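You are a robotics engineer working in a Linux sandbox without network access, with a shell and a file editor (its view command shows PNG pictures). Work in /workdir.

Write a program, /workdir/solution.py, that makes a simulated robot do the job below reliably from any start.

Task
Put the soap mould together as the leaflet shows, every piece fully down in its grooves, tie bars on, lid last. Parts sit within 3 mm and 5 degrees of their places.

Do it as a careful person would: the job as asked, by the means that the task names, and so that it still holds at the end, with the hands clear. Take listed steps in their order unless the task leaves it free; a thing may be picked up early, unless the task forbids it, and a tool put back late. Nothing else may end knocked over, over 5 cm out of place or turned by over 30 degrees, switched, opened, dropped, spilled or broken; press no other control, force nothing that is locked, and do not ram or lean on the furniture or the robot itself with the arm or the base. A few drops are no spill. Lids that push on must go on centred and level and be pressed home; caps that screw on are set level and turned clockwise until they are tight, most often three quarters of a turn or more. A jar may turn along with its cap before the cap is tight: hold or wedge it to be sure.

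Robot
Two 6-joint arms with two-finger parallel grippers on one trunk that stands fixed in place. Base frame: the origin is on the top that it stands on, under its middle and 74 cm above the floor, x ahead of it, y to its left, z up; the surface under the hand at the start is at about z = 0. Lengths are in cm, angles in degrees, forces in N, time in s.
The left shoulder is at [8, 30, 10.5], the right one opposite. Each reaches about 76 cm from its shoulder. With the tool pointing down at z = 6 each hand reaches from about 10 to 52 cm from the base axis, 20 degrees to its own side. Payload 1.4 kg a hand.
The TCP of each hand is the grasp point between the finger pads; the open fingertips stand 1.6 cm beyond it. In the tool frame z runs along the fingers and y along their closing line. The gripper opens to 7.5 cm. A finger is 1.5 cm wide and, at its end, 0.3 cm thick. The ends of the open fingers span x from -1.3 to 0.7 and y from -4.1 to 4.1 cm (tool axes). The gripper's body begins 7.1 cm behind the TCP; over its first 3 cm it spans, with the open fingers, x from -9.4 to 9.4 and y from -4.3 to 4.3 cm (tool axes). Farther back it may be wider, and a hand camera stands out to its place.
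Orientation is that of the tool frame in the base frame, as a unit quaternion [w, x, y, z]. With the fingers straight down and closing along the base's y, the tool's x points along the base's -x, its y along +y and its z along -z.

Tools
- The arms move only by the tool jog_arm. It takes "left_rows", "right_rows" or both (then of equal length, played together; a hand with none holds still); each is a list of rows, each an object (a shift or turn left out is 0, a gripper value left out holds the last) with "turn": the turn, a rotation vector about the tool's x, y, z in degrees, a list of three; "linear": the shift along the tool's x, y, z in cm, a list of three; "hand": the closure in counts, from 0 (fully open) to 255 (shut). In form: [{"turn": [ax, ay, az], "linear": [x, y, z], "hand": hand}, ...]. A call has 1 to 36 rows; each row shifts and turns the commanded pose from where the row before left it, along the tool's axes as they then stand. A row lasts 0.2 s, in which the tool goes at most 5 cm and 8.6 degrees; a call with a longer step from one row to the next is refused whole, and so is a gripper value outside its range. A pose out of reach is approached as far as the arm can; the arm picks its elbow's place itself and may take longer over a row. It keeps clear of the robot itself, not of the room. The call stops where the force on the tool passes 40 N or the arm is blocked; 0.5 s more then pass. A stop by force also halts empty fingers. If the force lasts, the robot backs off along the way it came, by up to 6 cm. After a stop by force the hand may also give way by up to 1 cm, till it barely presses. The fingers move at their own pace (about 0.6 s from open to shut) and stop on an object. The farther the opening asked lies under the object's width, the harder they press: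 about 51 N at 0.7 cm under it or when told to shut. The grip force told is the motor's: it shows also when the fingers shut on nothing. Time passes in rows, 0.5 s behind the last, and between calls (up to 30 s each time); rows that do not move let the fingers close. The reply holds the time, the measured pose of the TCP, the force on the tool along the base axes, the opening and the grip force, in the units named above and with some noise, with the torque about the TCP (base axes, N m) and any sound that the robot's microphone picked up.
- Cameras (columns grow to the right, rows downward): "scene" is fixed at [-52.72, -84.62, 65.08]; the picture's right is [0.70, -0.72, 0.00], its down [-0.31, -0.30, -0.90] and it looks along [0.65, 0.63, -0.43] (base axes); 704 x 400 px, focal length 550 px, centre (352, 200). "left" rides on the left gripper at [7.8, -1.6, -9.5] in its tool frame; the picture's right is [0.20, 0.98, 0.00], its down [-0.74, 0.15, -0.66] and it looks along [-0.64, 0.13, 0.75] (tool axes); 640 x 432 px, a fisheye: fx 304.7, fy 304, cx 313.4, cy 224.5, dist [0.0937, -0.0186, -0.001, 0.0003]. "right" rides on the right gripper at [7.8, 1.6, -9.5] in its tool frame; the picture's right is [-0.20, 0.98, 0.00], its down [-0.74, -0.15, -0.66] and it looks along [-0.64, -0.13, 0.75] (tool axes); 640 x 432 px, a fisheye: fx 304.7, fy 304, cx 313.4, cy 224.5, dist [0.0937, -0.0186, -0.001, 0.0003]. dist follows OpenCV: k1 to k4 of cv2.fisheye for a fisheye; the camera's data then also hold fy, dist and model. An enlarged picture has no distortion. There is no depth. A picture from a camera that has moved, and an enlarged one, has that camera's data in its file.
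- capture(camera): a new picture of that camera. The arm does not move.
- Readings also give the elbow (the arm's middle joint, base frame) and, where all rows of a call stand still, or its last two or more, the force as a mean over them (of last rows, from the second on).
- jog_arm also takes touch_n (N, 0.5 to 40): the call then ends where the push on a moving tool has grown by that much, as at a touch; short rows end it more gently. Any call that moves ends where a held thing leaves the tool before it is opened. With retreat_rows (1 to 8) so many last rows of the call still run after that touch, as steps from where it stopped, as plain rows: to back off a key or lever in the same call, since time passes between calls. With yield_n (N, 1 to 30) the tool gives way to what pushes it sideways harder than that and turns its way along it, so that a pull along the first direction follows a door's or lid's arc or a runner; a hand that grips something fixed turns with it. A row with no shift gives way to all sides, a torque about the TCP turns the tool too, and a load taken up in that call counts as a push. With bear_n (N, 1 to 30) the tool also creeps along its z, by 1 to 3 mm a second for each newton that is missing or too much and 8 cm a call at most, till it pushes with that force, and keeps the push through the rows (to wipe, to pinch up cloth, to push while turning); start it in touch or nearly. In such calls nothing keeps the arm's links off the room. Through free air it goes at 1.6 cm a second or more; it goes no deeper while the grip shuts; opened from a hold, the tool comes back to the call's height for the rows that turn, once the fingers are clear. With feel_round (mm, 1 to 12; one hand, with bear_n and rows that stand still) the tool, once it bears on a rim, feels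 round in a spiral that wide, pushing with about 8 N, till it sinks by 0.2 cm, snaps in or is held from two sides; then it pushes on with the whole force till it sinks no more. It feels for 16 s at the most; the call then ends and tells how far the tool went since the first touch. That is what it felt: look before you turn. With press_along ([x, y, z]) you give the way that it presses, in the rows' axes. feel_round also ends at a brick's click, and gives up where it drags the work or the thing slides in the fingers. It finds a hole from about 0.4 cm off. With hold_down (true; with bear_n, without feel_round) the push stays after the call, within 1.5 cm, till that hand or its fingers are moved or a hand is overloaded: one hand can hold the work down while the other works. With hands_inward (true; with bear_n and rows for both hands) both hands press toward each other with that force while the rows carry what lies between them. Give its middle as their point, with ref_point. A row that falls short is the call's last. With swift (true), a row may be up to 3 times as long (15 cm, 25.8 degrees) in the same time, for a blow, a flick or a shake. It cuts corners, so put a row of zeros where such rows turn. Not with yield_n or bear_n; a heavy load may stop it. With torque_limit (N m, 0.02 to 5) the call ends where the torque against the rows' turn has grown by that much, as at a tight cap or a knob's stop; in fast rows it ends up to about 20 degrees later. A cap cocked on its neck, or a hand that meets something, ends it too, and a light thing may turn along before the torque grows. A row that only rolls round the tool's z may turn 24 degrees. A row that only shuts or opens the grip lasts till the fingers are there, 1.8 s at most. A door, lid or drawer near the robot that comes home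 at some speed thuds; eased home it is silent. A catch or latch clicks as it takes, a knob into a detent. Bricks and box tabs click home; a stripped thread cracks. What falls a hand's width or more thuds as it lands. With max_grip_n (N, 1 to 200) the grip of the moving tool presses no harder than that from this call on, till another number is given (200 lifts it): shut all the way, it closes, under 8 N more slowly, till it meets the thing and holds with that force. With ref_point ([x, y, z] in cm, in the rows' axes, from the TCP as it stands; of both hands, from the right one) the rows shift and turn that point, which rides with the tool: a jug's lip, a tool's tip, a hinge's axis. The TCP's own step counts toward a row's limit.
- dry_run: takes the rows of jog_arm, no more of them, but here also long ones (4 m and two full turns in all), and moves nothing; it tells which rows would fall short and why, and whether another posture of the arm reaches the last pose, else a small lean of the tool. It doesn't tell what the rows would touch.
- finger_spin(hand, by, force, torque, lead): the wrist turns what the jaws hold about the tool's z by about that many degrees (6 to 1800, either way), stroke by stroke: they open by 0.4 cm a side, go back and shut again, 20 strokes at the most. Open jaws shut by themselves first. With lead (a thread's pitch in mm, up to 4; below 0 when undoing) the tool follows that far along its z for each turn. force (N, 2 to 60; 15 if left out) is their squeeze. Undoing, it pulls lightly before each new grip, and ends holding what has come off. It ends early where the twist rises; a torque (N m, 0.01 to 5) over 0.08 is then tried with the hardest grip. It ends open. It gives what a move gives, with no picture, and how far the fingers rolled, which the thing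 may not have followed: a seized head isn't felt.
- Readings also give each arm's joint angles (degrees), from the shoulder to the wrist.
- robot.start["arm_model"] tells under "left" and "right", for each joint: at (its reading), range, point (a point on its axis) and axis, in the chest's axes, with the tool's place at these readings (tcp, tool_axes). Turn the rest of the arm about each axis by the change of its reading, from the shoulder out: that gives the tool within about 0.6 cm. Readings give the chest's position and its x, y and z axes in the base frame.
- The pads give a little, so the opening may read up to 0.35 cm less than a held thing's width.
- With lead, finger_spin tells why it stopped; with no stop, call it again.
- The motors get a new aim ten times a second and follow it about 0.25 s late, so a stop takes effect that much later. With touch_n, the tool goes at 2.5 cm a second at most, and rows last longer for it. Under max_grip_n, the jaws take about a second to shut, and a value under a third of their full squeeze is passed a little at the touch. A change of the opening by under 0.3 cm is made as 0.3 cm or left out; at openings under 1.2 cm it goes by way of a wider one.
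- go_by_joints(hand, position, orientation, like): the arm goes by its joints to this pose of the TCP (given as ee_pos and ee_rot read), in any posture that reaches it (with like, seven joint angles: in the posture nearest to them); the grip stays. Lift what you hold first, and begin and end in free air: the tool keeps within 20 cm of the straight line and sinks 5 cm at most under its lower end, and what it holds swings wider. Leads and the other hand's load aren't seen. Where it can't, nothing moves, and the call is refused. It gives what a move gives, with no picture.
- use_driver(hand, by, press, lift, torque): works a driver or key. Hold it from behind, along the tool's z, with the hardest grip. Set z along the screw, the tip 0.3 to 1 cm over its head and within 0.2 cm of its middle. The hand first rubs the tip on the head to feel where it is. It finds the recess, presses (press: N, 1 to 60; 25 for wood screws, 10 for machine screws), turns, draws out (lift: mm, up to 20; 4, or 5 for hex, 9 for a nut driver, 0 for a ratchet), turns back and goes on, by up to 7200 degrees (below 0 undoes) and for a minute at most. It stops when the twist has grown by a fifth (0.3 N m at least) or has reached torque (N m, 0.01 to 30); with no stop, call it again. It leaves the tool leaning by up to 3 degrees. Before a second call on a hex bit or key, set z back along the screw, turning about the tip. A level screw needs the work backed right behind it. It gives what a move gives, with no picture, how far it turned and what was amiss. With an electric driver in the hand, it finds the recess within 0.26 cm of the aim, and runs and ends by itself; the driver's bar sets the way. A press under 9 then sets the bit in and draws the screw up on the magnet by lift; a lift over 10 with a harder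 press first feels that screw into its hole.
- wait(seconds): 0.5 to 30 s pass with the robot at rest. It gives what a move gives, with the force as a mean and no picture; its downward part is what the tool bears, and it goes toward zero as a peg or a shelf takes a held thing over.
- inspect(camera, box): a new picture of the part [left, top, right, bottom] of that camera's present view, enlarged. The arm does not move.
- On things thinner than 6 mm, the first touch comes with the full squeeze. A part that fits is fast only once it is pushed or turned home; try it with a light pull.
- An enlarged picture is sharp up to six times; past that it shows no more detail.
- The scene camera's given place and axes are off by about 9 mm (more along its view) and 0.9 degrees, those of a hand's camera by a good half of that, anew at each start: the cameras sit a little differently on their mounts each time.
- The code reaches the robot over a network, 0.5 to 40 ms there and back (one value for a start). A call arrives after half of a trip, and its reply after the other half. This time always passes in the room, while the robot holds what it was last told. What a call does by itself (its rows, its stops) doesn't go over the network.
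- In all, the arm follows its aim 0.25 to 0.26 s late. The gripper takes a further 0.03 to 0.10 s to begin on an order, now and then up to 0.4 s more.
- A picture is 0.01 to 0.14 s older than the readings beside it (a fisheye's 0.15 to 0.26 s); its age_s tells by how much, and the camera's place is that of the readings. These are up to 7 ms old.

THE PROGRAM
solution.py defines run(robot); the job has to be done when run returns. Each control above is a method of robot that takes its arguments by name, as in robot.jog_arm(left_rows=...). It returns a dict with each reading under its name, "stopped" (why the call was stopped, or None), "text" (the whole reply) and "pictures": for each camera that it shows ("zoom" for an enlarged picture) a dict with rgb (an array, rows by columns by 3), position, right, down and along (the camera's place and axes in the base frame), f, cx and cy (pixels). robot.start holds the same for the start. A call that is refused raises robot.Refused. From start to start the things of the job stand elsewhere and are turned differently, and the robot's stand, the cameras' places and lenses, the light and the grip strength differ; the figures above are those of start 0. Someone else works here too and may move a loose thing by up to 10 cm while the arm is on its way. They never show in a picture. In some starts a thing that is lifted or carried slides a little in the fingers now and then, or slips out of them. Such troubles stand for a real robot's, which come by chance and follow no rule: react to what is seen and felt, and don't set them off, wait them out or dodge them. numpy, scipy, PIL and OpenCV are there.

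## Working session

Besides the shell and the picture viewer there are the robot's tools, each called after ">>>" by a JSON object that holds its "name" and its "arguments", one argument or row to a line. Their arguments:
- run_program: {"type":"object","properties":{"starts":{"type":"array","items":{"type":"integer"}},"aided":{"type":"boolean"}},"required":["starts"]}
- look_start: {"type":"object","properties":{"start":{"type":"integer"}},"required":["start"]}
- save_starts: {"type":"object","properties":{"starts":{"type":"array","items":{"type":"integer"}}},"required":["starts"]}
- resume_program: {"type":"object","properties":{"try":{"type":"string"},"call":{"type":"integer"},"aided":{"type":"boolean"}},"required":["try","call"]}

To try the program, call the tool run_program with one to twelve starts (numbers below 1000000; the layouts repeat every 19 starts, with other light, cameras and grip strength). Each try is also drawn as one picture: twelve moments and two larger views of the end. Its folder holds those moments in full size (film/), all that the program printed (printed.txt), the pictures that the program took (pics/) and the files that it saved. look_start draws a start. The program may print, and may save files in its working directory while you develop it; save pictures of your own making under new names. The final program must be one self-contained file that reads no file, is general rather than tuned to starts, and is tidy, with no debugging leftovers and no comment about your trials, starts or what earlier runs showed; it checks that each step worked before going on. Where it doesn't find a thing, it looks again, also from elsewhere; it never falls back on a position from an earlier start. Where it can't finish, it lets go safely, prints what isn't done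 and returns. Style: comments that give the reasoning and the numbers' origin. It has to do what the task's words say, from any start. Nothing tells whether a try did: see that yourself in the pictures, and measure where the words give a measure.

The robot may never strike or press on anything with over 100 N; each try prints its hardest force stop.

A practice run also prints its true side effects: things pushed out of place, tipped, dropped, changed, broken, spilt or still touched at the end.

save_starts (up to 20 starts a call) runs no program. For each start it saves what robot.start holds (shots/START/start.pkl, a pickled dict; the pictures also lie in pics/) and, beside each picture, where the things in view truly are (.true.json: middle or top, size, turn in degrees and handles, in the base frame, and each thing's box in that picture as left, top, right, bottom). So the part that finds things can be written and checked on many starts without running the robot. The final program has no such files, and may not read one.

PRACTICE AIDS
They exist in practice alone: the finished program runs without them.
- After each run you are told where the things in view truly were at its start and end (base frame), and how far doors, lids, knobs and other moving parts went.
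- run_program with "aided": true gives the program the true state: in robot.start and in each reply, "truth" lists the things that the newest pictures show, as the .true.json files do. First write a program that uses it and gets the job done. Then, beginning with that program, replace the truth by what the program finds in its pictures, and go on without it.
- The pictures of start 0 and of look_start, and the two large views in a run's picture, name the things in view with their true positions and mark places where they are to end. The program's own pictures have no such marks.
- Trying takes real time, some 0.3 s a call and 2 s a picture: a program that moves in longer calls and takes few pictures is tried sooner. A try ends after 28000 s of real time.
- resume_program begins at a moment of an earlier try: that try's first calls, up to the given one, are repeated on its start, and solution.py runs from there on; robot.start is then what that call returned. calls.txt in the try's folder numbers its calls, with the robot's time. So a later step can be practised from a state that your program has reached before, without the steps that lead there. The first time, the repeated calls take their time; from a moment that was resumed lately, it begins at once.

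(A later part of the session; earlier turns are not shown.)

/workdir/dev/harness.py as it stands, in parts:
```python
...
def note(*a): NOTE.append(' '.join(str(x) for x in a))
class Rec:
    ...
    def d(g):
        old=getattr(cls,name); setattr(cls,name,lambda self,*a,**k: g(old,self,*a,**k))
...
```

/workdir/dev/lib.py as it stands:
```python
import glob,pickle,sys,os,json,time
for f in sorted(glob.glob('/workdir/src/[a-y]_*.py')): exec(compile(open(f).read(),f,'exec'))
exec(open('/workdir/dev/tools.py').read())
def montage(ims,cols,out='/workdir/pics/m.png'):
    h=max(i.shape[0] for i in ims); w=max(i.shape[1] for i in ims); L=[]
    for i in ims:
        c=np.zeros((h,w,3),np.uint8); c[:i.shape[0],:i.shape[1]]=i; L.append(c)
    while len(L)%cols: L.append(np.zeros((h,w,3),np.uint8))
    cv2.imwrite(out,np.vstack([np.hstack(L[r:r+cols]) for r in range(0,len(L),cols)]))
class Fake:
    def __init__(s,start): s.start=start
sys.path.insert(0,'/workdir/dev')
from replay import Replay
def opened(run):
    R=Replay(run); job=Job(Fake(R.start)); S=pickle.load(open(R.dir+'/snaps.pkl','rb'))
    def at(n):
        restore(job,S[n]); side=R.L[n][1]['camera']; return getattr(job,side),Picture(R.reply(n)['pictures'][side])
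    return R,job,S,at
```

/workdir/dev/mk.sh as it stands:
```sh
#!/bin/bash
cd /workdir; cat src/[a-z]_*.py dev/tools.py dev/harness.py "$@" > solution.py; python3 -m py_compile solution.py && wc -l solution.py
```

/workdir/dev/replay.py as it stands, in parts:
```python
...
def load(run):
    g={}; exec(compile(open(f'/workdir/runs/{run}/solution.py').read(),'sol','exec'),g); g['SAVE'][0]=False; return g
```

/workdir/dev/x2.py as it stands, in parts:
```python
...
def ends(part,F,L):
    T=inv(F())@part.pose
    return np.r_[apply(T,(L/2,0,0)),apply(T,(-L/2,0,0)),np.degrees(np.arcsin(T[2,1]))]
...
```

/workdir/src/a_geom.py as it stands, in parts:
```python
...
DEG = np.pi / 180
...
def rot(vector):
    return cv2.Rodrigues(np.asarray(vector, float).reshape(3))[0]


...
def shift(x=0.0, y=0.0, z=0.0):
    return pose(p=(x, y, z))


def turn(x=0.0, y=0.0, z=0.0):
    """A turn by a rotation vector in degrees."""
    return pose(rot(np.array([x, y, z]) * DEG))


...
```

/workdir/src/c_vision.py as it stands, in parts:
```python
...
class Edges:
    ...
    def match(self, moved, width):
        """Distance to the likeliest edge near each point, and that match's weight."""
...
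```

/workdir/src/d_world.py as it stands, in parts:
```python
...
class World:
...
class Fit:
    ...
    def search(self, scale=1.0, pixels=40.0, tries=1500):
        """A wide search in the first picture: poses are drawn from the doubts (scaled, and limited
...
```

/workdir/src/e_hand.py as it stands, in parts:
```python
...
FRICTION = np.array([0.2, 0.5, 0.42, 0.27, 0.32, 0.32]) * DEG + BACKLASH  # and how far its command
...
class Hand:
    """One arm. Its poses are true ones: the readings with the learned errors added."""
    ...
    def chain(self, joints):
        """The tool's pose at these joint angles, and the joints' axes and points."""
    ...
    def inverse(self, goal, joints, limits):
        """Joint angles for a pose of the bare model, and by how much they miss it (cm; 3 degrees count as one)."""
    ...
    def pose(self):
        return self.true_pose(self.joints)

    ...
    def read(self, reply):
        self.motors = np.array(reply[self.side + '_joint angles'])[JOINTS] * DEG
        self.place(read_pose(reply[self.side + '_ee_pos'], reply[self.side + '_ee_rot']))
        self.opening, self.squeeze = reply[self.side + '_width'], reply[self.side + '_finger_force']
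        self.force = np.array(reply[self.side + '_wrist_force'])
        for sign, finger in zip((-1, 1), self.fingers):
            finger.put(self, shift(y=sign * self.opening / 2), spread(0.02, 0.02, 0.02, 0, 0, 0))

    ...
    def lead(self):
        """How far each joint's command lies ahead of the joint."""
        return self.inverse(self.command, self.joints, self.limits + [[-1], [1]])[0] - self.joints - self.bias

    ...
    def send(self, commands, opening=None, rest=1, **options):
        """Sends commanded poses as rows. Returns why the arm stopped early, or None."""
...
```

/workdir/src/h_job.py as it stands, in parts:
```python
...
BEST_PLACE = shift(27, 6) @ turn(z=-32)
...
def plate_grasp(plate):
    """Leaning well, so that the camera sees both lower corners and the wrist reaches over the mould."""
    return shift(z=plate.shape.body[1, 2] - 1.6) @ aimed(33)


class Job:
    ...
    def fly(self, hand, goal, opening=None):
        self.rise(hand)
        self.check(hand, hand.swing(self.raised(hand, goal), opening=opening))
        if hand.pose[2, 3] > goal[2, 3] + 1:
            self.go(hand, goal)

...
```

```bash
cd /workdir; cat > dev/nt.py <<'E'
import sys,re,pickle,numpy as np
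run=sys.argv[1]; lo,hi=int(sys.argv[2]),int(sys.argv[3]); pat=sys.argv[4] if len(sys.argv)>4 else 'look \(|move|trial|====|grip|inhand|approach|FIND|STOP'
L=pickle.load(open(f'/workdir/runs/{run}/log.pkl','rb')); base={}; b=None
for i,(n,a,r) in enumerate(L):
    for o in r.get('truth',[]) if n=='capture' else []:
        if o['name']=='soap mould base': b=(*o['centre'][:2],o['yaw'])
    base[i]=b
n=0
for line in open(f'/workdir/runs/{run}/note.txt'):
    m=re.match(r'\s*(?:look|grip|approach|FIND|=====[a-z ]*|discover)?\s*(\d+) ',line.rstrip()+' ')
    if m and 'trial' not in line: n=int(m.group(1))
    if lo<=n<=hi and re.search(pat,line):
        s=re.sub(r'\s+',' ',line.strip()).replace('[ ','[').replace(' ]',']').replace('0.','.') if False else re.sub(r'(?<![\d])0\.','.',re.sub(r'\s+',' ',line.strip()).replace('[ ','[').replace(' ]',']'))
        print(s+(' B%s'%(base[n],) if 'look (' in line and base.get(n) else ''))
E
python3 dev/nt.py 016_start22 270 440 'look \(|move|trial|====' | cut -c1-200
```

```text
275 look (.34 .29) far [-.13 .39 9.78] near [-.13 .28 9.89] roll .1 F [-1.4 -1.4 -1.8] tilt [-.2 .7] ERR [.01 -.01 .06] tilt 2/1 B(25.8, 6.7, -31.0)
trial 1
276 move far [-.3 -.16 6.32] near [-.15 -.12 8.] roll .1 F [-1.7 -3.6 -1.6] tilt [-.2 .7]
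279 look (-.16 -.12) far [-.29 -.14 6.36] near [-.14 -.09 8.02] roll .2 F [-1.7 -3.6 -1.6] tilt [.2 .4] ERR [.06 .14 .07] tilt 11/10 B(25.8, 6.7, -31.0)
288 look (.02 .04) far [-.29 -.01 6.45] near [-.14 .02 8.12] roll .2 F [.8 .5 .6] tilt [.3 .4] ERR [-.01 .06 .07] tilt 11/10 B(25.8, 6.7, -31.0)
289 move far [-.48 -.13 4.67] near [-.32 -.12 6.44] roll -.1 F [.7 1.9 -.3] tilt [.3 .4]
290 look (-.13 -.12) far [-.62 -.06 4.57] near [-.45 -.09 6.37] roll -.1 F [.7 1.9 -.3] tilt [.1 -.6] ERR [.05 .06 .05] tilt 12/11 B(25.8, 6.7, -31.0)
trial 1
291 move far [-.22 -.1 4.65] near [-.05 -.04 6.45] roll -.2 F [-1.2 -4. -1.] tilt [.1 -.6]
293 look (-.10 -.04) far [-.46 -.02 4.63] near [-.28 . 6.44] roll -.0 F [-1.2 -4. -1.] tilt [.4 -3.6] ERR [.05 .1 .01] tilt 12/11 B(25.8, 6.7, -31.0)
301 look (-.08 -.03) far [-.43 -.04 4.56] near [-.27 -.03 6.34] roll .0 F [-3.1 -5.4 -.2] tilt [.6 -4.3] ERR [. .11 .03] tilt 12/11 B(25.8, 6.7, -31.0)
309 look (-.13 -.06) far [-.51 -.04 4.46] near [-.32 .03 6.35] roll -.1 F [-.4 -1.3 -.5] tilt [.6 -3.9] ERR [.05 .11 .07] tilt 12/11 B(25.8, 6.7, -31.0)
317 look (-.13 -.11) far [-.4 -.04 4.63] near [-.24 -.07 6.4] roll -.0 F [-3.8 -6.8 -.4] tilt [.6 -4.6] ERR [.07 .07 -.01] tilt 12/11 B(25.8, 6.7, -31.0)
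324 move far [-.42 -.06 4.9] near [-.35 -.05 6.] roll .4 F [.9 .8 6.6] tilt [.6 -4.6]
325 look (-.06 -.05) far [-.38 -.12 4.93] near [-.32 -.07 6.] roll .6 F [.9 .8 6.6] tilt [.8 -3.3] ERR [-. . .07] tilt 8/6 B(25.8, 6.7, -31.0)
trial 2
326 move far [-.47 -.21 4.49] near [-.3 -.09 6.32] roll -.2 F [-1.2 -3.6 -1.2] tilt [.8 -3.3]
328 look (-.21 -.09) far [-.53 -.14 4.46] near [-.35 -.03 6.3] roll -.1 F [-1.2 -3.6 -1.2] tilt [.5 -3.8] ERR [.01 .08 .05] tilt 12/11 B(25.8, 6.7, -31.0)
336 look (-.14 .00) far [-.49 -.11 4.41] near [-.32 -.02 6.23] roll -.1 F [-3.2 -6.7 -2.8] tilt [.4 -4.5] ERR [.05 .05 -.01] tilt 12/11 B(25.8, 6.7, -31.0)
344 look (-.20 -.07) far [-.42 -.09 4.53] near [-.25 -. 6.34] roll -.3 F [-1.8 -4.7 1.3] tilt [.6 -5.3] ERR [-.02 .05 .01] tilt 12/11 B(25.8, 6.7, -31.0)
352 look (-.19 -.12) far [-.37 -.09 4.58] near [-.2 -.09 6.34] roll -.1 F [-2.9 -4.3 3.8] tilt [.6 -6.] ERR [-.06 .07 .03] tilt 12/11 B(25.8, 6.8, -31.0)
355 move far [-.26 -.11 4.86] near [-.2 .03 5.92] roll .5 F [.3 -.2 6.3] tilt [.6 -6.]
356 look (-.11 .03) far [-.35 -.09 5.] near [-.3 -.03 5.99] roll .8 F [.3 -.2 6.3] tilt [.9 -3.7] ERR [-.08 -.01 .1] tilt 7/6 B(25.8, 7.0, -32.0)
trial 3
357 move far [-.46 -.12 4.53] near [-.28 -.14 6.35] roll -.3 F [-2. -2.7 -.3] tilt [.9 -3.7]
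359 look (-.12 -.14) far [-.52 -.09 4.47] near [-.35 -.13 6.3] roll -.3 F [-2. -2.7 -.3] tilt [.3 -3.8] ERR [-.03 .01 .05] tilt 12/11 B(25.8, 7.0, -32.0)
367 look (-.16 -.17) far [-.48 -.09 4.5] near [-.3 -.17 6.35] roll -.1 F [-1.5 -3.9 -.6] tilt [.4 -4.3] ERR [-.04 -.04 .1] tilt 12/11 B(25.8, 7.0, -32.0)
375 look (-.11 -.12) far [-.42 -.07 4.51] near [-.25 -.12 6.31] roll -.1 F [-1.7 -2.9 2.8] tilt [.5 -5.1] ERR [-.07 .06 .08] tilt 12/11 B(25.8, 7.0, -32.0)
383 look (.01 -.01) far [-.36 -.02 4.55] near [-.21 -.08 6.26] roll .1 F [-4.5 -6. 2.4] tilt [.6 -5.8] ERR [-.05 .04 .09] tilt 12/10 B(25.9, 7.1, -32.0)
390 move far [-.49 -.1 4.86] near [-.43 -.13 5.96] roll .5 F [. -.3 4.8] tilt [.6 -5.8]
391 look (-.10 -.13) far [-.37 -.1 4.96] near [-.32 -.09 6.] roll .8 F [. -.3 4.8] tilt [.6 -3.3] ERR [-.04 -.08 .09] tilt 8/6 B(25.9, 7.1, -32.0)
trial 4
392 move far [-.54 -.15 4.48] near [-.35 -.08 6.38] roll -.1 F [-1.2 -2.3 -.7] tilt [.6 -3.3]
394 look (-.15 -.08) far [-.54 -.11 4.43] near [-.35 -.05 6.33] roll -.2 F [-1.2 -2.3 -.7] tilt [.4 -3.8] ERR [-.04 .02 .05] tilt 13/11 B(25.9, 7.1, -32.0)
402 look (-.11 -.09) far [-.49 -.1 4.44] near [-.31 -.12 6.28] roll -.2 F [-1.6 -2.2 .8] tilt [.5 -4.4] ERR [.02 -. .03] tilt 12/11 B(25.9, 7.1, -32.0)
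410 look (-.15 -.06) far [-.53 -.09 4.47] near [-.33 . 6.39] roll -.1 F [. -.7 .1] tilt [.5 -3.8] ERR [.06 .01 .1] tilt 13/12 B(25.9, 7.1, -32.0)
418 look (-.12 -.04) far [-.48 -.08 4.49] near [-.3 -.03 6.34] roll -.2 F [-2.6 -4.5 -2.1] tilt [.5 -4.4] ERR [-.01 .01 .09] tilt 12/11 B(25.9, 7.1, -32.0)
425 move far [-.37 -.09 4.92] near [-.31 -.06 5.97] roll .4 F [.4 1. 5.] tilt [.5 -4.4]
426 look (-.09 -.06) far [-.38 -.08 4.99] near [-.32 -.03 6.] roll .6 F [.4 1. 5.] tilt [.6 -3.1] ERR [. -.06 .1] tilt 7/6 B(25.9, 7.1, -32.0)
trial 5
427 move far [-.53 -.17 4.47] near [-.34 . 6.36] roll -.3 F [-2.1 -3.5 -1.5] tilt [.6 -3.1]
429 look (-.17 .00) far [-.53 -.15 4.45] near [-.34 .02 6.35] roll -.3 F [-2.1 -3.5 -1.5] tilt [.5 -3.8] ERR [-.06 .02 .06] tilt 13/11 B(25.9, 7.1, -32.0)
437 look (-.14 .03) far [-.45 -.09 4.55] near [-.28 .05 6.35] roll -.2 F [-1.1 -1.1 2.4] tilt [.6 -4.4] ERR [-.05 .02 .02] tilt 12/11 B(25.9, 7.1, -32.0)/workdir/dev/nt.py:2: SyntaxWarning: invalid escape sequence '\('
  run=sys.argv[1]; lo,hi=int(sys.argv[2]),int(sys.argv[3]); pat=sys.argv[4] if len(sys.argv)>4 else 'look \(|move|trial|====|grip|inhand|approach|FIND|STOP'
```

```bash
cd /workdir; sed -i "s/else 'look \\\\(/else r'look \\\\(/" dev/nt.py; python3 dev/nt.py 016_start22 560 925 'look \(|trial|====' | cut -c1-170; grep -l feel_round old/* dev/* 2>/dev/null
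```

```text
561 look (-.15 .10) far [-.49 -.16 4.36] near [-.3 .07 6.22] roll -.1 F [-1.7 .4 2.3] tilt [.2 -4.3] ERR [-.01 .06 .05] tilt 13/11 B(27.3, 10.6, -44.0)
569 look (.24 .47) far [.24 .15 4.63] near [.37 .41 6.22] roll .6 F [-3.6 -6.2 .1] tilt [.5 -4.6] ERR [.01 .05 .1] tilt 12/10 B(27.3, 10.6, -44.0)
573 look (-.01 .23) far [.11 .07 4.48] near [.27 .32 6.18] roll .3 F [.2 2.2 1.9] tilt [.6 -3.5] ERR [.03 -.02 .1] tilt 13/10 B(27.3, 10.6, -44.0)
577 look (.08 .30) far [.24 .06 5.06] near [.28 .23 5.92] roll 1.1 F [.8 1.9 4.3] tilt [1.5 -3.1] ERR [-. -.01 .09] tilt 8/5 B(27.3, 10.6, -44.0)
trial 10
580 look (-.04 -.25) far [.13 .06 4.69] near [.28 -.15 6.37] roll .4 F [-2.3 -2.8 -1.1] tilt [.5 -2.8] ERR [.01 -.04 .1] tilt 13/10 B(27.3, 10.6, -44.0)
588 look (.00 -.18) far [.06 .06 4.54] near [.22 -.14 6.27] roll .4 F [-2.4 -2.4 -1.2] tilt [.6 -2.] ERR [. -. .08] tilt 13/10 B(27.3, 10.6, -44.0)
592 look (-.02 -.18) far [.06 .05 4.54] near [.21 -.13 6.23] roll .1 F [.9 3.2 .5] tilt [.6 -1.9] ERR [-. -.02 .06] tilt 13/10 B(27.3, 10.6, -44.0)
600 look (.05 -.10) far [.12 .05 4.85] near [.27 -.1 6.5] roll .3 F [-.7 4. 1.7] tilt [.6 -1.6] ERR [-.01 .01 .05] tilt 12/10 B(27.3, 10.6, -44.0)
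605 look (.14 -.02) far [-.01 .07 3.42] near [.06 -.07 4.58] roll .4 F [.7 2.3 1.1] tilt [.2 -2.2] ERR [-.01 .01 .09] tilt 9/7 B(27.3, 10.6, -44.0)
608 look (.07 -.02) far [.18 .12 .3] near [.18 .03 .19] roll .2 F [-.2 -.9 2.8] tilt [-1. -1.3] ERR [-. -.09 .06] tilt 2/1 B(27.3, 10.6, -44.0)
611 look (.13 .08) far [.13 .11 .29] near [.13 .03 .3] roll .3 F [-1.6 -3.1 2.2] tilt [-1.1 -2.] ERR [.01 -.04 .11] tilt 3/0 B(27.3, 10.6, -44.0)
===== divider 615
630 look (-.13 -.24) far [-.53 -.14 9.65] near [-.52 -.21 9.27] roll -1.1 F [-1.4 -2.6 -2.3] tilt [-.5 1.2] ERR [-.04 -.56 .29] tilt 1/3 B(27.3, 10.6, -44.0)
trial 1
634 look (-.24 -.19) far [-.08 -.31 6.35] near [.06 -.25 8.01] roll -.1 F [-2. -3.6 -1.] tilt [-.2 .7] ERR [-.03 -.4 .27] tilt 11/10 B(27.3, 10.6, -44.0)
643 look (.15 .14) far [-.15 .13 6.45] near [-.01 .11 8.11] roll .6 F [-.7 -1.2 -1.4] tilt [-.2 .7] ERR [.01 -.33 .27] tilt 11/10 B(27.3, 10.6, -44.0)
648 look (.00 .00) far [-.52 . 6.11] near [-.35 -. 7.9] roll .1 F [.9 2.2 .1] tilt [-.2 .7] ERR [-.02 -.36 .28] tilt 12/11 B(27.3, 10.6, -44.0)
655 look (-.02 .01) far [-.33 -.05 6.27] near [-.17 -.02 7.99] roll -.0 F [.4 1.1 .4] tilt [-.1 .7] ERR [.01 -.34 .21] tilt 11/10 B(27.3, 10.6, -44.0)
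663 look (-.13 -.14) far [-.45 -.16 6.37] near [-.35 -.15 7.8] roll .1 F [1.1 1.8 5.1] tilt [-.3 -1.7] ERR [-.01 -.41 .28] tilt 10/9 B(27.3, 10.6, -44.0)
trial 2
667 look (-.08 -.07) far [-.22 -. 6.29] near [-.06 . 8.02] roll -.1 F [-1.5 -3.1 -2.1] tilt [-.3 .7] ERR [-.04 -.38 .24] tilt 11/10 B(27.3, 10.6, -44.0)
672 look (.09 .09) far [-.37 .12 6.22] near [-.21 .1 7.94] roll .2 F [1.1 1.6 .5] tilt [-.2 .8] ERR [.01 -.39 .26] tilt 11/10 B(27.3, 10.6, -44.0)
681 look (.01 -.03) far [-.56 .09 6.06] near [-.4 .02 7.83] roll .0 F [1.7 3.3 -.2] tilt [-.2 .8] ERR [-.02 -.35 .22] tilt 12/11 B(27.3, 10.6, -44.0)
687 look (.08 .08) far [-.39 .1 6.13] near [-.23 .09 7.87] roll .0 F [1.2 2.5 1.4] tilt [-.2 .8] ERR [-.05 -.34 .28] tilt 11/10 B(27.3, 10.6, -44.0)
691 look (-.06 -.05) far [-.57 .05 4.46] near [-.4 .03 6.28] roll -.2 F [1.6 3.6 1.4] tilt [-.4 1.] ERR [-. -.36 .24] tilt 12/11 B(27.3, 10.6, -44.0)
trial 1
694 look (-.06 -.16) far [-.16 .01 4.99] near [-. -.12 6.69] roll .1 F [-3.2 -1.6 -.9] tilt [-.3 -3.1] ERR [.01 -.36 .22] tilt 11/10 B(27.3, 10.6, -44.0)
701 look (.02 -.01) far [-.22 .02 4.58] near [-.06 -.03 6.35] roll .1 F [-.8 -1.6 -.9] tilt [-.3 -3.7] ERR [-.04 -.37 .24] tilt 12/11 B(27.3, 10.6, -44.0)
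708 look (.05 .02) far [-.16 .11 4.75] near [-. .06 6.47] roll .1 F [-2.6 -5.6 .9] tilt [-.3 -4.] ERR [.02 -.31 .19] tilt 11/10 B(27.3, 10.6, -44.0)
715 look (.09 -.01) far [-.13 .1 4.8] near [.03 -.01 6.51] roll .1 F [-1.9 -.8 1.9] tilt [-.3 -4.4] ERR [-.02 -.33 .24] tilt 11/10 B(27.3, 10.6, -44.0)
718 look (-.03 -.09) far [-.35 .03 3.38] near [-.26 -.01 4.68] roll .3 F [.6 2. 1.3] tilt [-.4 -3.4] ERR [-.03 -.42 .22] tilt 9/8 B(27.3, 10.6, -44.0)
721 look (.13 .10) far [-.22 .09 .26] near [-.22 .06 .32] roll .7 F [-1.3 -2.6 1.9] tilt [-1.1 -1.] ERR [-.06 -.42 .21] tilt 1/1 B(27.3, 10.6, -44.0)
724 look (.06 .03) far [-.23 .1 .26] near [-.22 .08 .36] roll .3 F [-1.7 -3.7 1.6] tilt [-1.2 -.7] ERR [-.09 -.4 .13] tilt 2/1 B(27.3, 10.6, -44.0)
727 look (-.02 -.03) far [-.21 .08 .27] near [-.21 .06 .17] roll .2 F [.9 .5 4.1] tilt [-1.3 -.4] ERR [-.01 -.39 .14] tilt 0/1 B(27.3, 10.6, -44.0)
===== divider 731
745 look (.16 .04) far [-.21 .12 9.61] near [-.21 -.06 9.68] roll .2 F [-1.6 -1.5 -1.4] tilt [-.6 1.5] ERR [.05 -.09 .09] tilt 2/0 B(27.3, 10.6, -44.0)
trial 1
749 look (-.10 -.08) far [-.35 -.12 6.5] near [-.21 -.1 8.17] roll -.0 F [-1.2 -1.4 -.5] tilt [-.6 1.] ERR [.03 -.1 .03] tilt 11/10 B(27.3, 10.6, -44.0)
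753 look (.00 .03) far [-.35 -.11 6.32] near [-.19 -.07 8.04] roll -.1 F [-1.6 -2. -1.9] tilt [-.7 .9] ERR [. -.08 .08] tilt 12/10 B(27.3, 10.6, -44.0)
757 look (.03 -.02) far [-.43 .06 6.13] near [-.27 -. 7.89] roll .1 F [1.5 1.4 .6] tilt [-.7 .9] ERR [.04 -.01 .1] tilt 12/11 B(27.3, 10.6, -44.0)
765 look (-.03 -.01) far [-.38 .1 6.39] near [-.22 .06 8.1] roll -.0 F [-2.5 -2.9 -1.6] tilt [-.7 1.] ERR [.05 -.05 .04] tilt 11/10 B(27.3, 10.6, -44.0)
773 look (-.05 -.04) far [-.68 -.08 4.62] near [-.5 -.07 6.44] roll -.2 F [-.1 1.5 .3] tilt [-.7 1.] ERR [-. -.09 .12] tilt 12/11 B(27.3, 10.6, -44.0)
trial 1
776 look (-.03 .07) far [-.46 .02 4.69] near [-.29 .09 6.49] roll .0 F [-.6 -.7 -.4] tilt [-.6 -2.9] ERR [.01 -.05 .08] tilt 12/11 B(27.3, 10.6, -44.0)
784 look (-.06 .01) far [-.44 -.02 4.6] near [-.26 .03 6.44] roll .6 F [-4.4 -4.8 -.3] tilt [-.6 -3.9] ERR [.02 -.03 .01] tilt 12/11 B(27.3, 10.6, -44.0)
792 look (-.96 -.81) far [-.56 -1.05 4.39] near [-.36 -.89 6.33] roll -.5 F [-3. -2.8 -.5] tilt [-.6 -3.4] ERR [.02 -.07 .04] tilt 13/12 B(27.3, 10.6, -44.0)
800 look (-.17 -.11) far [-.46 -.25 4.53] near [-.28 -.21 6.36] roll -.2 F [-3.2 -3.6 -2.6] tilt [-.6 -4.2] ERR [-. .03 .03] tilt 12/11 B(27.3, 10.6, -44.0)
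808 look (-.17 -.13) far [-.33 -.28 5.04] near [-.27 -.22 6.06] roll .3 F [.2 .2 6.1] tilt [-.4 -3.3] ERR [.04 -.05 .07] tilt 7/6 B(27.3, 10.6, -44.0)
trial 2
811 look (-.07 .05) far [-.47 -.03 4.67] near [-.3 .11 6.48] roll .1 F [-.5 -1.7 -.9] tilt [-.6 -3.3] ERR [.03 -.06 .06] tilt 12/11 B(27.3, 10.6, -44.0)
819 look (-.10 .06) far [.09 .04 4.68] near [.24 .14 6.37] roll .4 F [.4 .5 -.1] tilt [-.7 -2.] ERR [-.01 -.05 .02] tilt 11/10 B(27.3, 10.6, -44.0)
827 look (-.04 .06) far [.03 .03 4.63] near [.18 .12 6.37] roll .3 F [-2. -1.5 -1.8] tilt [-.7 -1.1] ERR [-. -.01 .1] tilt 12/10 B(27.3, 10.6, -44.0)
831 look (-.10 .04) far [-.01 .03 4.69] near [.14 .12 6.39] roll .2 F [-.6 -.1 -1.4] tilt [-.7 -.5] ERR [.07 -.04 .03] tilt 11/10 B(27.3, 10.6, -44.0)
839 look (.18 .30) far [.12 .04 5.15] near [.16 .17 6.02] roll .8 F [1.8 1.3 4.4] tilt [.4 -.2] ERR [-.01 -.06 .11] tilt 6/5 B(27.3, 10.6, -44.0)
trial 3
842 look (-.01 -.04) far [.04 .03 4.84] near [.18 -.02 6.48] roll .2 F [-2.6 -1.6 -2.3] tilt [-.7 .1] ERR [-.02 -.04 .06] tilt 11/10 B(27.3, 10.6, -44.0)
846 look (-.07 -.07) far [-.04 .03 4.54] near [.12 -.01 6.29] roll .2 F [.5 2.2 1.1] tilt [-.7 .1] ERR [-.02 -.07 .11] tilt 12/11 B(27.3, 10.6, -44.0)
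850 look (-.05 -.07) far [-.02 .03 4.56] near [.13 -.01 6.27] roll .2 F [.9 2.6 -.2] tilt [-.7 -.1] ERR [-.02 -.05 .11] tilt 12/10 B(27.3, 10.6, -44.0)
855 look (-.06 -.08) far [.01 .03 4.71] near [.16 -.03 6.39] roll .0 F [-1.5 .6 -1.2] tilt [-.7 -.1] ERR [-.01 -.03 .04] tilt 11/10 B(27.3, 10.6, -44.0)
863 look (.15 .13) far [-.06 .04 3.71] near [.01 .02 4.88] roll .4 F [1.4 1.7 1.1] tilt [-.8 .3] ERR [.04 -.1 .11] tilt 8/7 B(27.3, 10.6, -44.0)
866 look (.10 .11) far [.19 .08 .17] near [.19 .06 .11] roll .3 F [.7 .3 3.1] tilt [-1.2 -.4] ERR [.02 -.06 .08] tilt 1/0 B(27.3, 10.6, -44.0)
===== divider 870
885 look (-.05 -.10) far [-.17 -.15 8.8] near [-.17 -.22 8.9] roll -.1 F [1.6 1.7 -.6] tilt [-.5 1.5] ERR [.03 -.04 .] tilt 2/1 B(27.3, 10.6, -44.0)
trial 1
889 look (.20 .18) far [-.2 .2 6.51] near [-.05 .21 8.15] roll .6 F [-1.1 -1.4 -.8] tilt [-.6 1.3] ERR [.09 .04 -.06] tilt 10/10 B(27.3, 10.6, -44.0)
897 look (-.01 -.05) far [-.33 -.03 6.63] near [-.18 -.09 8.3] roll .0 F [-1.2 -.2 .3] tilt [-.6 1.3] ERR [.11 -.01 -.02] tilt 11/10 B(27.3, 10.6, -44.0)
901 look (.02 .02) far [-.37 -.03 6.34] near [-.22 -.03 8.04] roll .1 F [-.1 -.9 .6] tilt [-.6 1.2] ERR [.09 -.04 -.] tilt 11/10 B(27.3, 10.6, -44.0)
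906 look (.01 .03) far [-.24 .04 6.52] near [-.1 .04 8.16] roll .0 F [-.3 -.2 -.6] tilt [-.7 1.3] ERR [.09 -.02 -.05] tilt 11/10 B(27.3, 10.6, -44.0)
909 look (-.04 -.02) far [-.38 .06 4.82] near [-.22 .05 6.53] roll .0 F [1.3 1.2 1.4] tilt [-.6 1.4] ERR [.07 .02 -.02] tilt 11/10 B(27.3, 10.6, -44.0)
trial 1
912 look (.03 .01) far [-.01 .06 4.74] near [.14 .03 6.42] roll .1 F [-2.3 -1.3 -.7] tilt [-.7 1.4] ERR [.07 -.05 -.01] tilt 11/10 B(27.3, 10.6, -44.0)
914 look (.11 .02) far [-.02 .04 3.53] near [.05 -.06 4.69] roll -.1 F [1.5 1.9 .3] tilt [-.7 1.1] ERR [.05 -.01 -.06] tilt 8/7 B(27.3, 10.6, -44.0)
917 look (.02 .03) far [.22 -.01 .04] near [.23 -.03 -.04] roll -.2 F [.3 1.3 2.7] tilt [-.8 .9] ERR [.05 .02 -.05] tilt 1/1 B(27.3, 10.6, -44.0)
===== tie bar 921
```

```bash
cd /workdir; python3 - <<'E'
import pickle,collections
L=pickle.load(open('runs/016_start22/log.pkl','rb'))
print(collections.Counter(n for n,a,r in L))
for n,a,r in L[1:4]:
    print(n,[k for k in r], list(r.get('pictures',{})))
print(L[131][2]['text'])
E
head -5 runs/016_start22/calls.txt; tail -2 runs/016_start22/calls.txt; ls -la --time-style=full-iso runs/016_start22/pics | sed -n '4,14p'; ls -la --time-style=full-iso runs/016_start22/*.jpg | sed -n '30,36p'
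```

```text
Counter({'jog_arm': 1368, 'capture': 390, 'inspect': 252, 'start': 1})
jog_arm ['stopped', 'text', 'clock', 'left_ee_pos', 'left_ee_rot', 'left_wrist_force', 'left_torque', 'left_width', 'left_finger_force', 'left_joint angles', 'left_elbow', 'right_ee_pos', 'right_ee_rot', 'right_wrist_force', 'right_torque', 'right_width', 'right_finger_force', 'right_joint angles', 'right_elbow', "left joints allow a turn about the tool's z of", 'chest position', 'chest axes', 'truth', 'pictures'] []
jog_arm ['stopped', 'text', 'clock', 'left_ee_pos', 'left_ee_rot', 'left_wrist_force', 'left_torque', 'left_width', 'left_finger_force', 'left_joint angles', 'left_elbow', 'right_ee_pos', 'right_ee_rot', 'right_wrist_force', 'right_torque', 'right_width', 'right_finger_force', 'right_joint angles', 'right_elbow', "left joints allow a turn about the tool's z of", 'chest position', 'chest axes', 'truth', 'pictures'] []
capture ['stopped', 'text', 'taken', 'truth', 'pictures'] ['left']
clock: 152.2
left_ee_pos: [20.08, 35.29, 20.07]
left_ee_rot: [0.115, -0.167, 0.979, 0.016]
left_wrist_force: [0.5, 0.2, -1.1]
left_torque: [0.02, 0.01, 0.03]
left_width: 7.46
left_finger_force: 0.0
left_joint angles: [-21.0, -25.4, 0.0, 105.5, 86.6, 89.3, -1.5]
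left_elbow: [-2.7, 26.69, 34.4]
right_ee_pos: [14.58, 14.0, 15.8]
right_ee_rot: [0.124, -0.469, 0.87, 0.086]
right_wrist_force: [-0.8, -3.6, -3.4]
right_torque: [0.02, 0.01, 0.0]
right_width: 0.91
right_finger_force: 57.9
right_joint angles: [78.6, 37.6, 0.0, 46.1, 79.6, 94.6, 21.4]
right_elbow: [9.59, -12.19, 31.39]
right joints allow a turn about the tool's z of: [90.0, -140.0]
chest position: [-0.01, -0.01, 10.5]
chest axes: [[1.0, 0.0, 0.0], [0.0, 1.0, 0.0], [0.0, 0.0, 1.0]]
1 1.1 s jog_arm
2 3.6 s jog_arm
3 3.6 s capture
4 7.3 s jog_arm
5 7.3 s capture
2009 1905.6 s capture
2010 1907.8 s jog_arm
-rw-r--r-- 1 agent agent    272 1970-01-01 00:00:00.000000000 +0000 000_left.json
-rw-r--r-- 1 agent agent 328423 1970-01-01 00:00:00.000000000 +0000 000_left.png
-rw-r--r-- 1 agent agent    270 1970-01-01 00:00:00.000000000 +0000 000_right.json
-rw-r--r-- 1 agent agent 336795 1970-01-01 00:00:00.000000000 +0000 000_right.png
-rw-r--r-- 1 agent agent    195 1970-01-01 00:00:00.000000000 +0000 000_scene.json
-rw-r--r-- 1 agent agent 438982 1970-01-01 00:00:00.000000000 +0000 000_scene.png
-rw-r--r-- 1 agent agent    269 1970-01-01 00:00:00.000000000 +0000 003_left.json
-rw-r--r-- 1 agent agent 356554 1970-01-01 00:00:00.000000000 +0000 003_left.png
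-rw-r--r-- 1 agent agent    269 1970-01-01 00:00:00.000000000 +0000 006_left.json
-rw-r--r-- 1 agent agent 344401 1970-01-01 00:00:00.000000000 +0000 006_left.png
-rw-r--r-- 1 agent agent    271 1970-01-01 00:00:00.000000000 +0000 010_right.json
-rw-r--r-- 1 agent agent  68162 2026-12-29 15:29:36.596565322 +0000 runs/016_start22/o084.jpg
-rw-r--r-- 1 agent agent  61890 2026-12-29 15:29:43.353431605 +0000 runs/016_start22/o088.jpg
-rw-r--r-- 1 agent agent  59926 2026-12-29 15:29:45.434034954 +0000 runs/016_start22/o090.jpg
-rw-r--r-- 1 agent agent  53356 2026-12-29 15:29:47.614479573 +0000 runs/016_start22/o092.jpg
-rw-r--r-- 1 agent agent  64364 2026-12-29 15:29:58.138469900 +0000 runs/016_start22/o098.jpg
-rw-r--r-- 1 agent agent  53979 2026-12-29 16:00:43.855539579 +0000 runs/016_start22/o1000.jpg
-rw-r--r-- 1 agent agent  49185 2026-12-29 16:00:50.713111714 +0000 runs/016_start22/o1004.jpg
```

```bash
cd /workdir; cat > dev/jl.py <<'E'
exec(open('/workdir/dev/lib.py').read())
def joint_log(run,side):
    L=pickle.load(open(f'/workdir/runs/{run}/log.pkl','rb'))
    h=Hand(World(),Fake(L[0][2]),side); cmd=h.reading; q=h.motors.copy(); out=[]; qc=q.copy()
    for i,(n,a,r) in enumerate(L):
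        if n!='jog_arm' or side+'_rows' not in a: continue
        rows=a[side+'_rows']; path=[]
        for row in rows:
            cmd=cmd@pose(rot(np.array(row.get('turn',[0,0,0]))*DEG),row.get('linear',[0,0,0]))
            qc=h.inverse(cmd,qc,h.limits+[[-1],[1]])[0]; path.append(qc)
        h.read(r)
        out.append(dict(n=i,rows=len(rows),qc=qc/DEG,path=np.array(path)/DEG,q=h.motors/DEG,load=h.load,F=h.force,w=h.opening,t=r['clock'],cmd=cmd,read=h.reading))
        if r['stopped']: cmd=h.reading
    return out
if __name__=='__main__':
    for run in sys.argv[1:]:
        for side in('left','right'):
            pickle.dump(joint_log(run,side),open(f'/workdir/runs/{run}/jl_{side}.pkl','wb'))
E
export OMP_NUM_THREADS=1; time python3 dev/jl.py 016_start22 015_start22 014_start22; python3 -c "import matplotlib; print(matplotlib.__version__)"
```

```text
Traceback (most recent call last):
  File "/workdir/dev/jl.py", line 1, in <module>
    exec(open('/workdir/dev/lib.py').read())
    ~~~~^^^^^^^^^^^^^^^^^^^^^^^^^^^^^^^^^^^^
  File "<string>", line 2, in <module>
  File "/workdir/src/a_geom.py", line 3, in <module>
    from scipy.linalg import block_diag
  File "scipy/linalg/_cythonized_array_utils.pyx", line 11, in init scipy.linalg._cythonized_array_utils
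  File "/workdir/dev/nt.py", line 2, in <module>
    run=sys.argv[1]; lo,hi=int(sys.argv[2]),int(sys.argv[3]); pat=sys.argv[4] if len(sys.argv)>4 else r'look \(|move|trial|====|grip|inhand|approach|FIND|STOP'
                           ~~~^^^^^^^^^^^^^
ValueError: invalid literal for int() with base 10: '015_start22'

real	0m0.250s
user	0m0.184s
sys	0m0.032s
Traceback (most recent call last):
  File "<string>", line 1, in <module>
    import matplotlib; print(matplotlib.__version__)
    ^^^^^^^^^^^^^^^^^
ModuleNotFoundError: No module named 'matplotlib'
```

```bash
cd /workdir; mv dev/nt.py dev/notes.py; rm -rf dev/__pycache__/nt*; export OMP_NUM_THREADS=1; time python3 dev/jl.py 016_start22 015_start22 014_start22
cat >> dev/lib.py <<'E'
def scatter(panels,cols,w=420,h=320,out='/workdir/pics/m.png'):
    ims=[]
    for title,x,y,c,lim in panels:
        im=np.full((h,w,3),255,np.uint8); x=np.asarray(x,float); y=np.asarray(y,float)
        x0,x1,y0,y1=lim if lim else (x.min(),x.max()+1e-9,y.min(),y.max()+1e-9)
        X=lambda v:int((v-x0)/(x1-x0)*(w-40)+35); Y=lambda v:int(h-20-(v-y0)/(y1-y0)*(h-40))
        for v in np.linspace(x0,x1,5): cv2.line(im,(X(v),20),(X(v),h-20),(215,215,215)); cv2.putText(im,'%.3g'%v,(X(v)-12,h-6),0,.35,(0,0,0))
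        for v in np.linspace(y0,y1,5): cv2.line(im,(35,Y(v)),(w,Y(v)),(215,215,215)); cv2.putText(im,'%.3g'%v,(0,Y(v)+3),0,.35,(0,0,0))
        C=[(200,0,0),(0,0,220),(0,150,0),(150,150,150),(200,0,200),(0,160,200)]
        for a,b,k in zip(x,y,c if c is not None else [0]*len(x)):
            if np.isfinite(a+b): cv2.circle(im,(X(np.clip(a,x0,x1)),Y(np.clip(b,y0,y1))),1,C[int(k)%6],-1)
        cv2.putText(im,title,(40,14),0,.45,(0,0,0)); ims.append(im)
    montage(ims,cols,out)
E
cat > dev/j1.py <<'E'
exec(open('/workdir/dev/lib.py').read())
D=pickle.load(open('/workdir/runs/016_start22/jl_right.pkl','rb'))
q=np.array([d['q'] for d in D]); qc=np.array([d['qc'] for d in D]); rows=np.array([d['rows'] for d in D]); n=np.array([d['n'] for d in D])
mv=np.diff(q,axis=0); lead=(qc-q)[1:]; pre=qc[1:]-q[:-1]; rows=rows[1:]; n=n[1:]
P=[]
for j in range(6):
    k=(rows==2)&(n<1000)
    P.append((f'j{j} move vs lead asked',pre[k,j],mv[k,j],None,(-1.6,1.6,-1,1)))
for j in range(6):
    k=(n<1000)
    P.append((f'j{j} lead after vs move',mv[k,j],lead[k,j],rows[k]>2,(-3,3,-1.2,1.2)))
scatter(P,3)
E
python3 dev/j1.py
```

```text
real	0m3.959s
user	0m3.886s
sys	0m0.048s
```

View /workdir/pics/m.png

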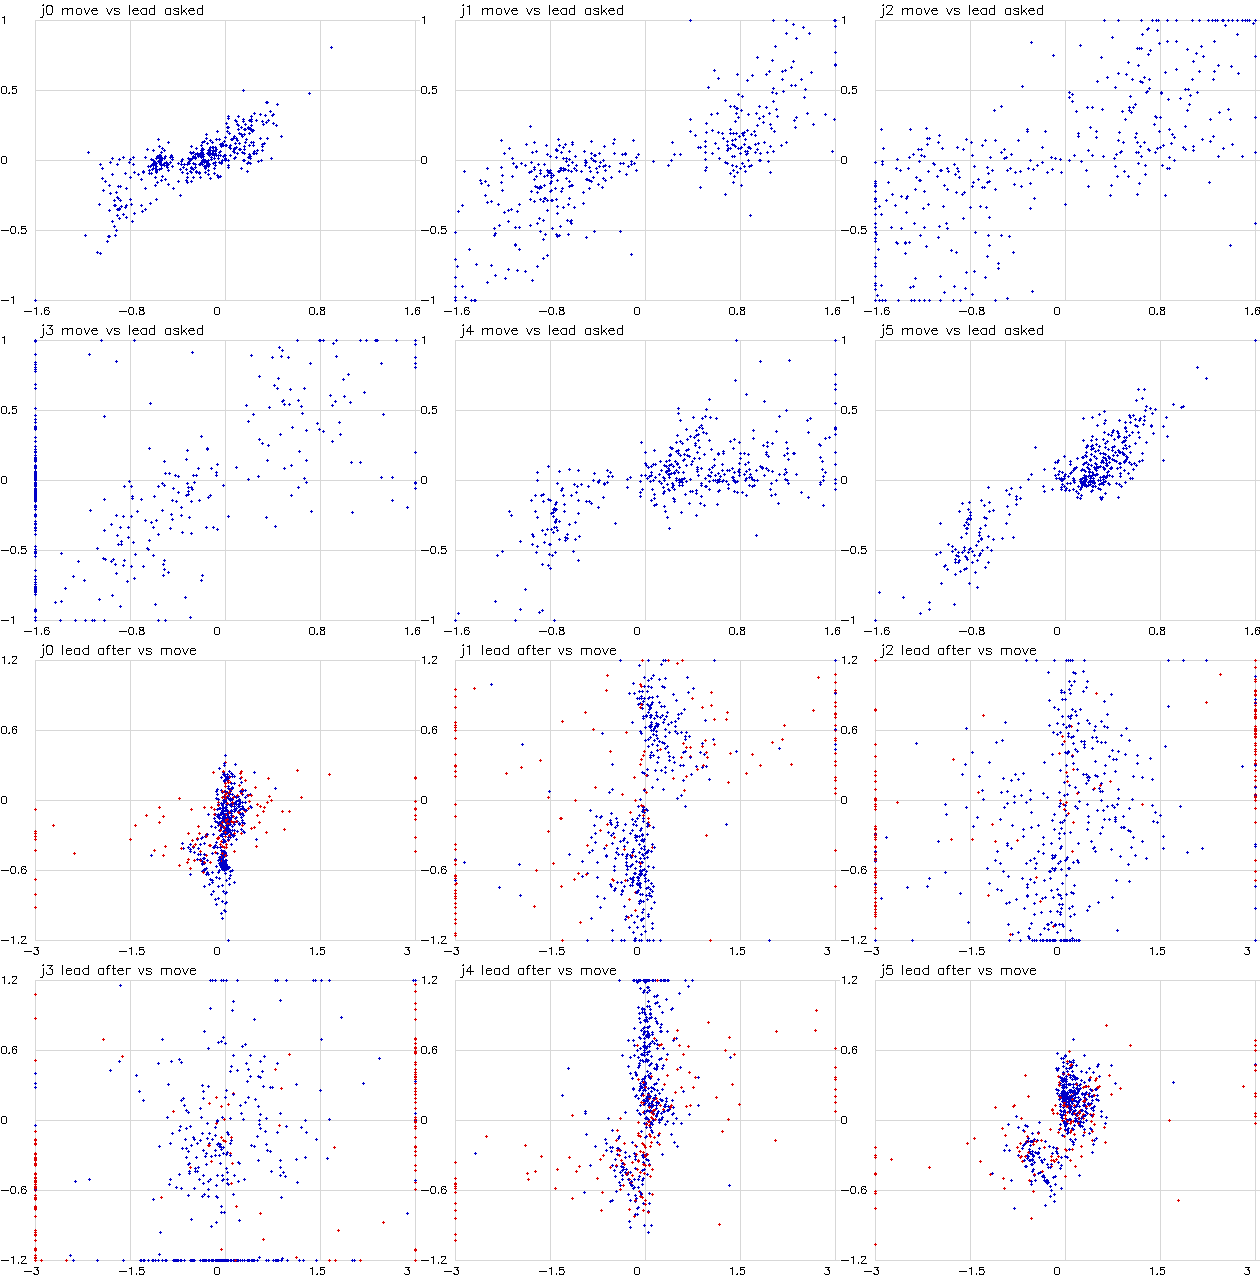

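```bash
cd /workdir; export OMP_NUM_THREADS=1; cat > dev/j1.py <<'E'
exec(open('/workdir/dev/lib.py').read())
D=pickle.load(open('/workdir/runs/016_start22/jl_right.pkl','rb'))
q=np.array([d['q'] for d in D]); qc=np.array([d['qc'] for d in D]); rows=np.array([d['rows'] for d in D]); n=np.array([d['n'] for d in D])
mv=np.diff(q,axis=0); lead=(qc-q)[1:]; pre=qc[1:]-q[:-1]; rows=rows[1:]; n=n[1:]
P=[]
for j in range(6):
    c=np.where(mv[:,j]>.12,1,np.where(mv[:,j]<-.12,0,3))
    P.append((f'j{j} lead vs n',n,lead[:,j],c,(0,1300,-3,3)))
P.append(('j3',n,q[1:,3],None,(0,1300,30,100)))
P.append(('j2',n,q[1:,2],None,(0,1300,0,100)))
scatter(P,2,w=700,h=300)
E
python3 dev/j1.py
```

```text
(no output)
```

View /workdir/pics/m.png

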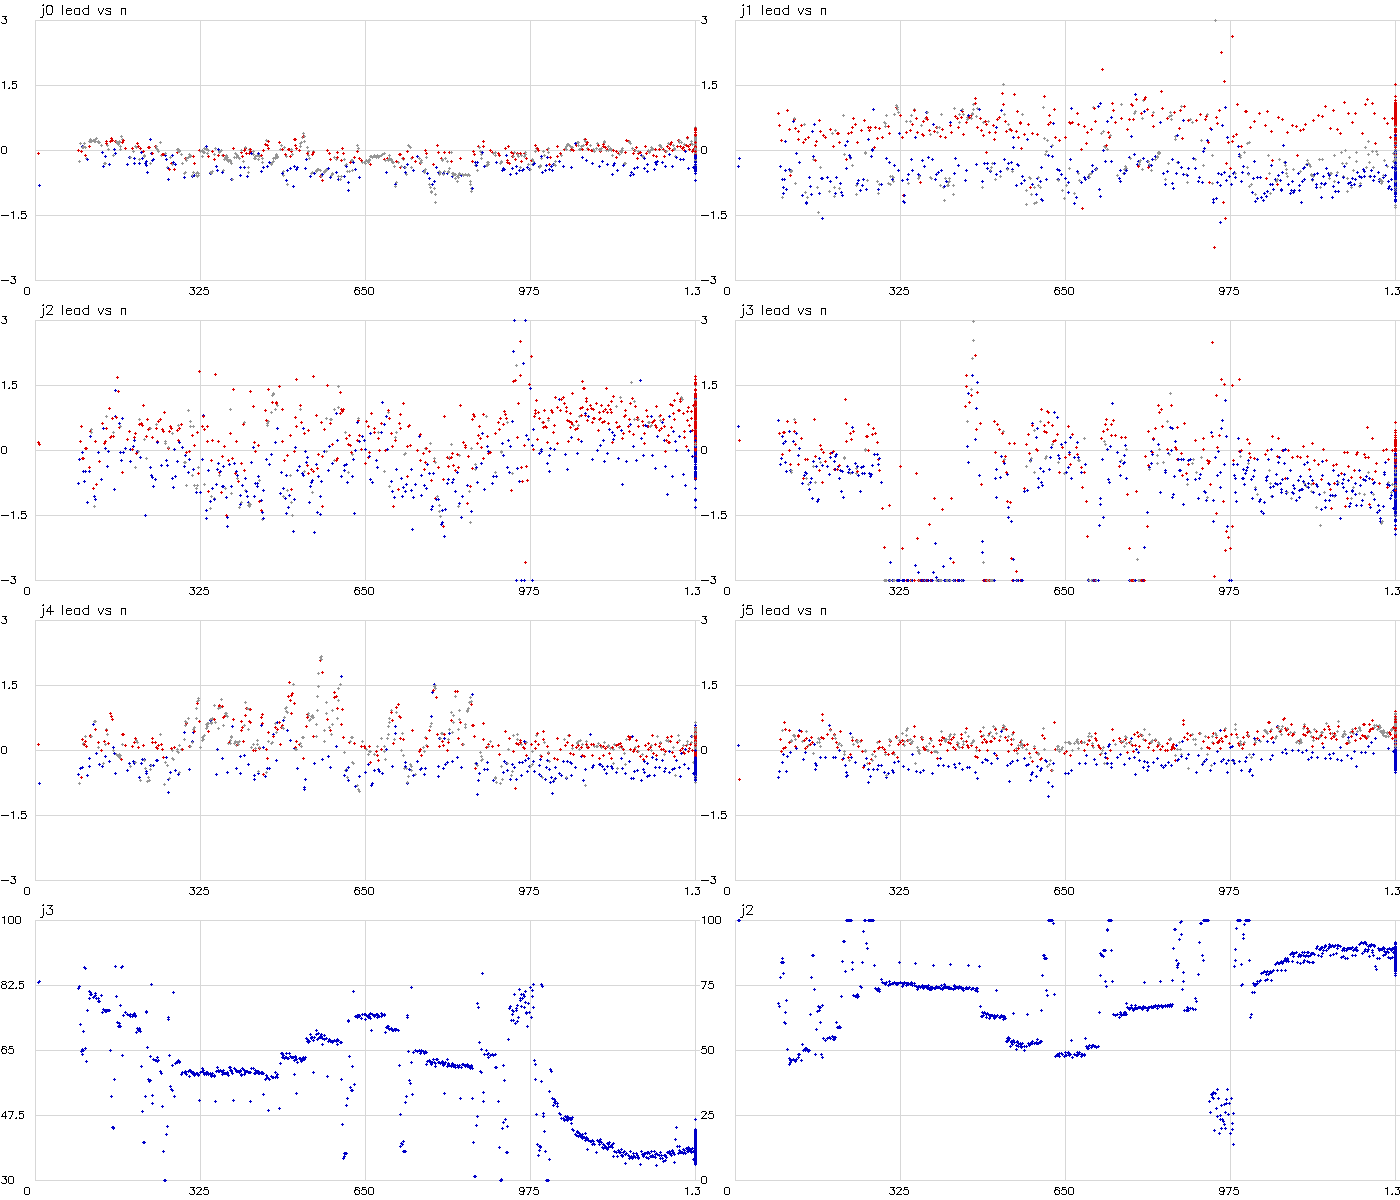

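```bash
cd /workdir; cat > dev/x5.py <<'E'
def _run(robot):
    job=Job(robot); h=job.right; R=[]
    P=BEST_PLACE@shift(-4.4,0,10)@turn(z=90)@plate_grasp(job.ends[0])
    job.fly(h,P,1.0)
    q0=h.joints.copy(); rng=np.random.default_rng(0)
    def cmd(path,rest=1):
        t=time.time(); h.send([h.chain(q)[0] for q in path],rest=rest); return time.time()-t
    def ramp_(a,b,n): return [a+(b-a)*(k+1)/n for k in range(n)]
    def rec(tag,qc,dt=0): R.append((tag,qc.copy(),h.motors.copy(),h.reading.copy(),h.force.copy(),dt))
    cmd([q0]); 
    # A: slow hysteresis loops, one joint at a time
    for j in range(6):
        q=q0.copy()
        for s in [.15]*10+[-.15]*20+[.15]*10:
            q[j]+=s*DEG; dt=cmd([q]); rec(('A',j),q,dt)
    # B: lowering at several paces
    top=h.inverse(shift(z=2)@h.chain(q0)[0],q0,h.limits)[0]; q=q0
    for n in (2,5,10):
        for k in range(7):
            d=rng.normal(0,.15,6)*DEG*[0,1,1,1,0,0]
            dt=cmd(ramp_(q,top+d,3)); rec(('up',n),top+d,dt)
            q=q0+d; dt=cmd(ramp_(top+d,q,n)); rec(('down',n),q,dt)
    # C: all joints arrive from one side, in one call
    way=np.array([1,1,1,-1,1,1])*DEG
    for back,n in ((1.5,2),(1.5,5),(2.2,3),(2.2,8)):
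        for k in range(7):
            d=rng.normal(0,.15,6)*DEG; a=q0+d-back*way*FRICTION/FRICTION.max()*1.2
            dt=cmd(ramp_(q,a,1)+[a]+ramp_(a,q0+d,n)); q=q0+d; rec(('C',back,n),q,dt)
    pickle.dump(R,open('x.pkl','wb'))
E
dev/mk.sh dev/x5.py
```

```text
1661 solution.py
```

>>> {"name": "run_program", "arguments": {
  "starts": [22]
}}

```text
start 22: the program ran to its end; ended at 349 s after 313 calls; force stops 0; side effects: none; picture: runs/017_start22/film.png
truly, at the start (base frame, cm): soap mould base middle [25.8, 6.7, 1.3], turned -31.0 degrees; grooved side middle [39.3, 54.1, 6.0], turned 8.0 degrees; grooved side middle [40.1, 48.6, 6.0], turned -172.0 degrees; mould lid middle [40.3, 37.6, 3.4], turned -1.0 degrees; end board middle [50.0, -20.7, 4.4], turned 1.0 degrees; end board middle [45.4, -20.8, 4.4], turned 1.0 degrees; divider middle [40.8, -20.9, 4.2], turned 1.0 degrees; divider middle [36.2, -21.0, 4.2], turned 1.0 degrees; divider middle [31.6, -21.1, 4.2], turned 1.0 degrees; divider middle [27.0, -21.2, 4.2], turned 1.0 degrees; divider middle [22.4, -21.3, 4.2], turned 1.0 degrees; tie bar middle [26.2, -38.3, 2.0], turned 41.0 degrees; tie bar middle [42.1, -35.5, 2.2], turned -120.0 degrees; soap mould dividers board middle [36.1, -26.0, 1.5], turned -89.0 degrees; soap mould sides board middle [40.7, 44.2, 1.5], turned -82.0 degrees; leaflet middle [64.5, 7.0, 13.3], turned -90.0 degrees
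truly, at the end (base frame, cm): soap mould base middle [25.8, 6.7, 1.3], turned -31.0 degrees; grooved side middle [39.3, 54.1, 6.0], turned 8.0 degrees; grooved side middle [40.1, 48.6, 6.0], turned -172.0 degrees; mould lid middle [40.3, 37.6, 3.4], turned -1.0 degrees; end board middle [50.0, -20.7, 4.4], turned 1.0 degrees; end board middle [45.4, -20.8, 4.4], turned 1.0 degrees; divider middle [40.8, -20.9, 4.2], turned 1.0 degrees; divider middle [36.2, -21.0, 4.2], turned 1.0 degrees; divider middle [31.6, -21.1, 4.2], turned 1.0 degrees; divider middle [27.0, -21.2, 4.2], turned 1.0 degrees; tie bar middle [26.2, -38.3, 2.0], turned 41.0 degrees; tie bar middle [42.1, -35.5, 2.2], turned -120.0 degrees; soap mould sides board middle [40.7, 44.2, 1.5], turned -82.0 degrees; leaflet middle [64.5, 7.0, 13.3], turned -90.0 degrees; soap mould dividers board middle [36.1, -26.0, 1.5], turned -89.0 degrees
```

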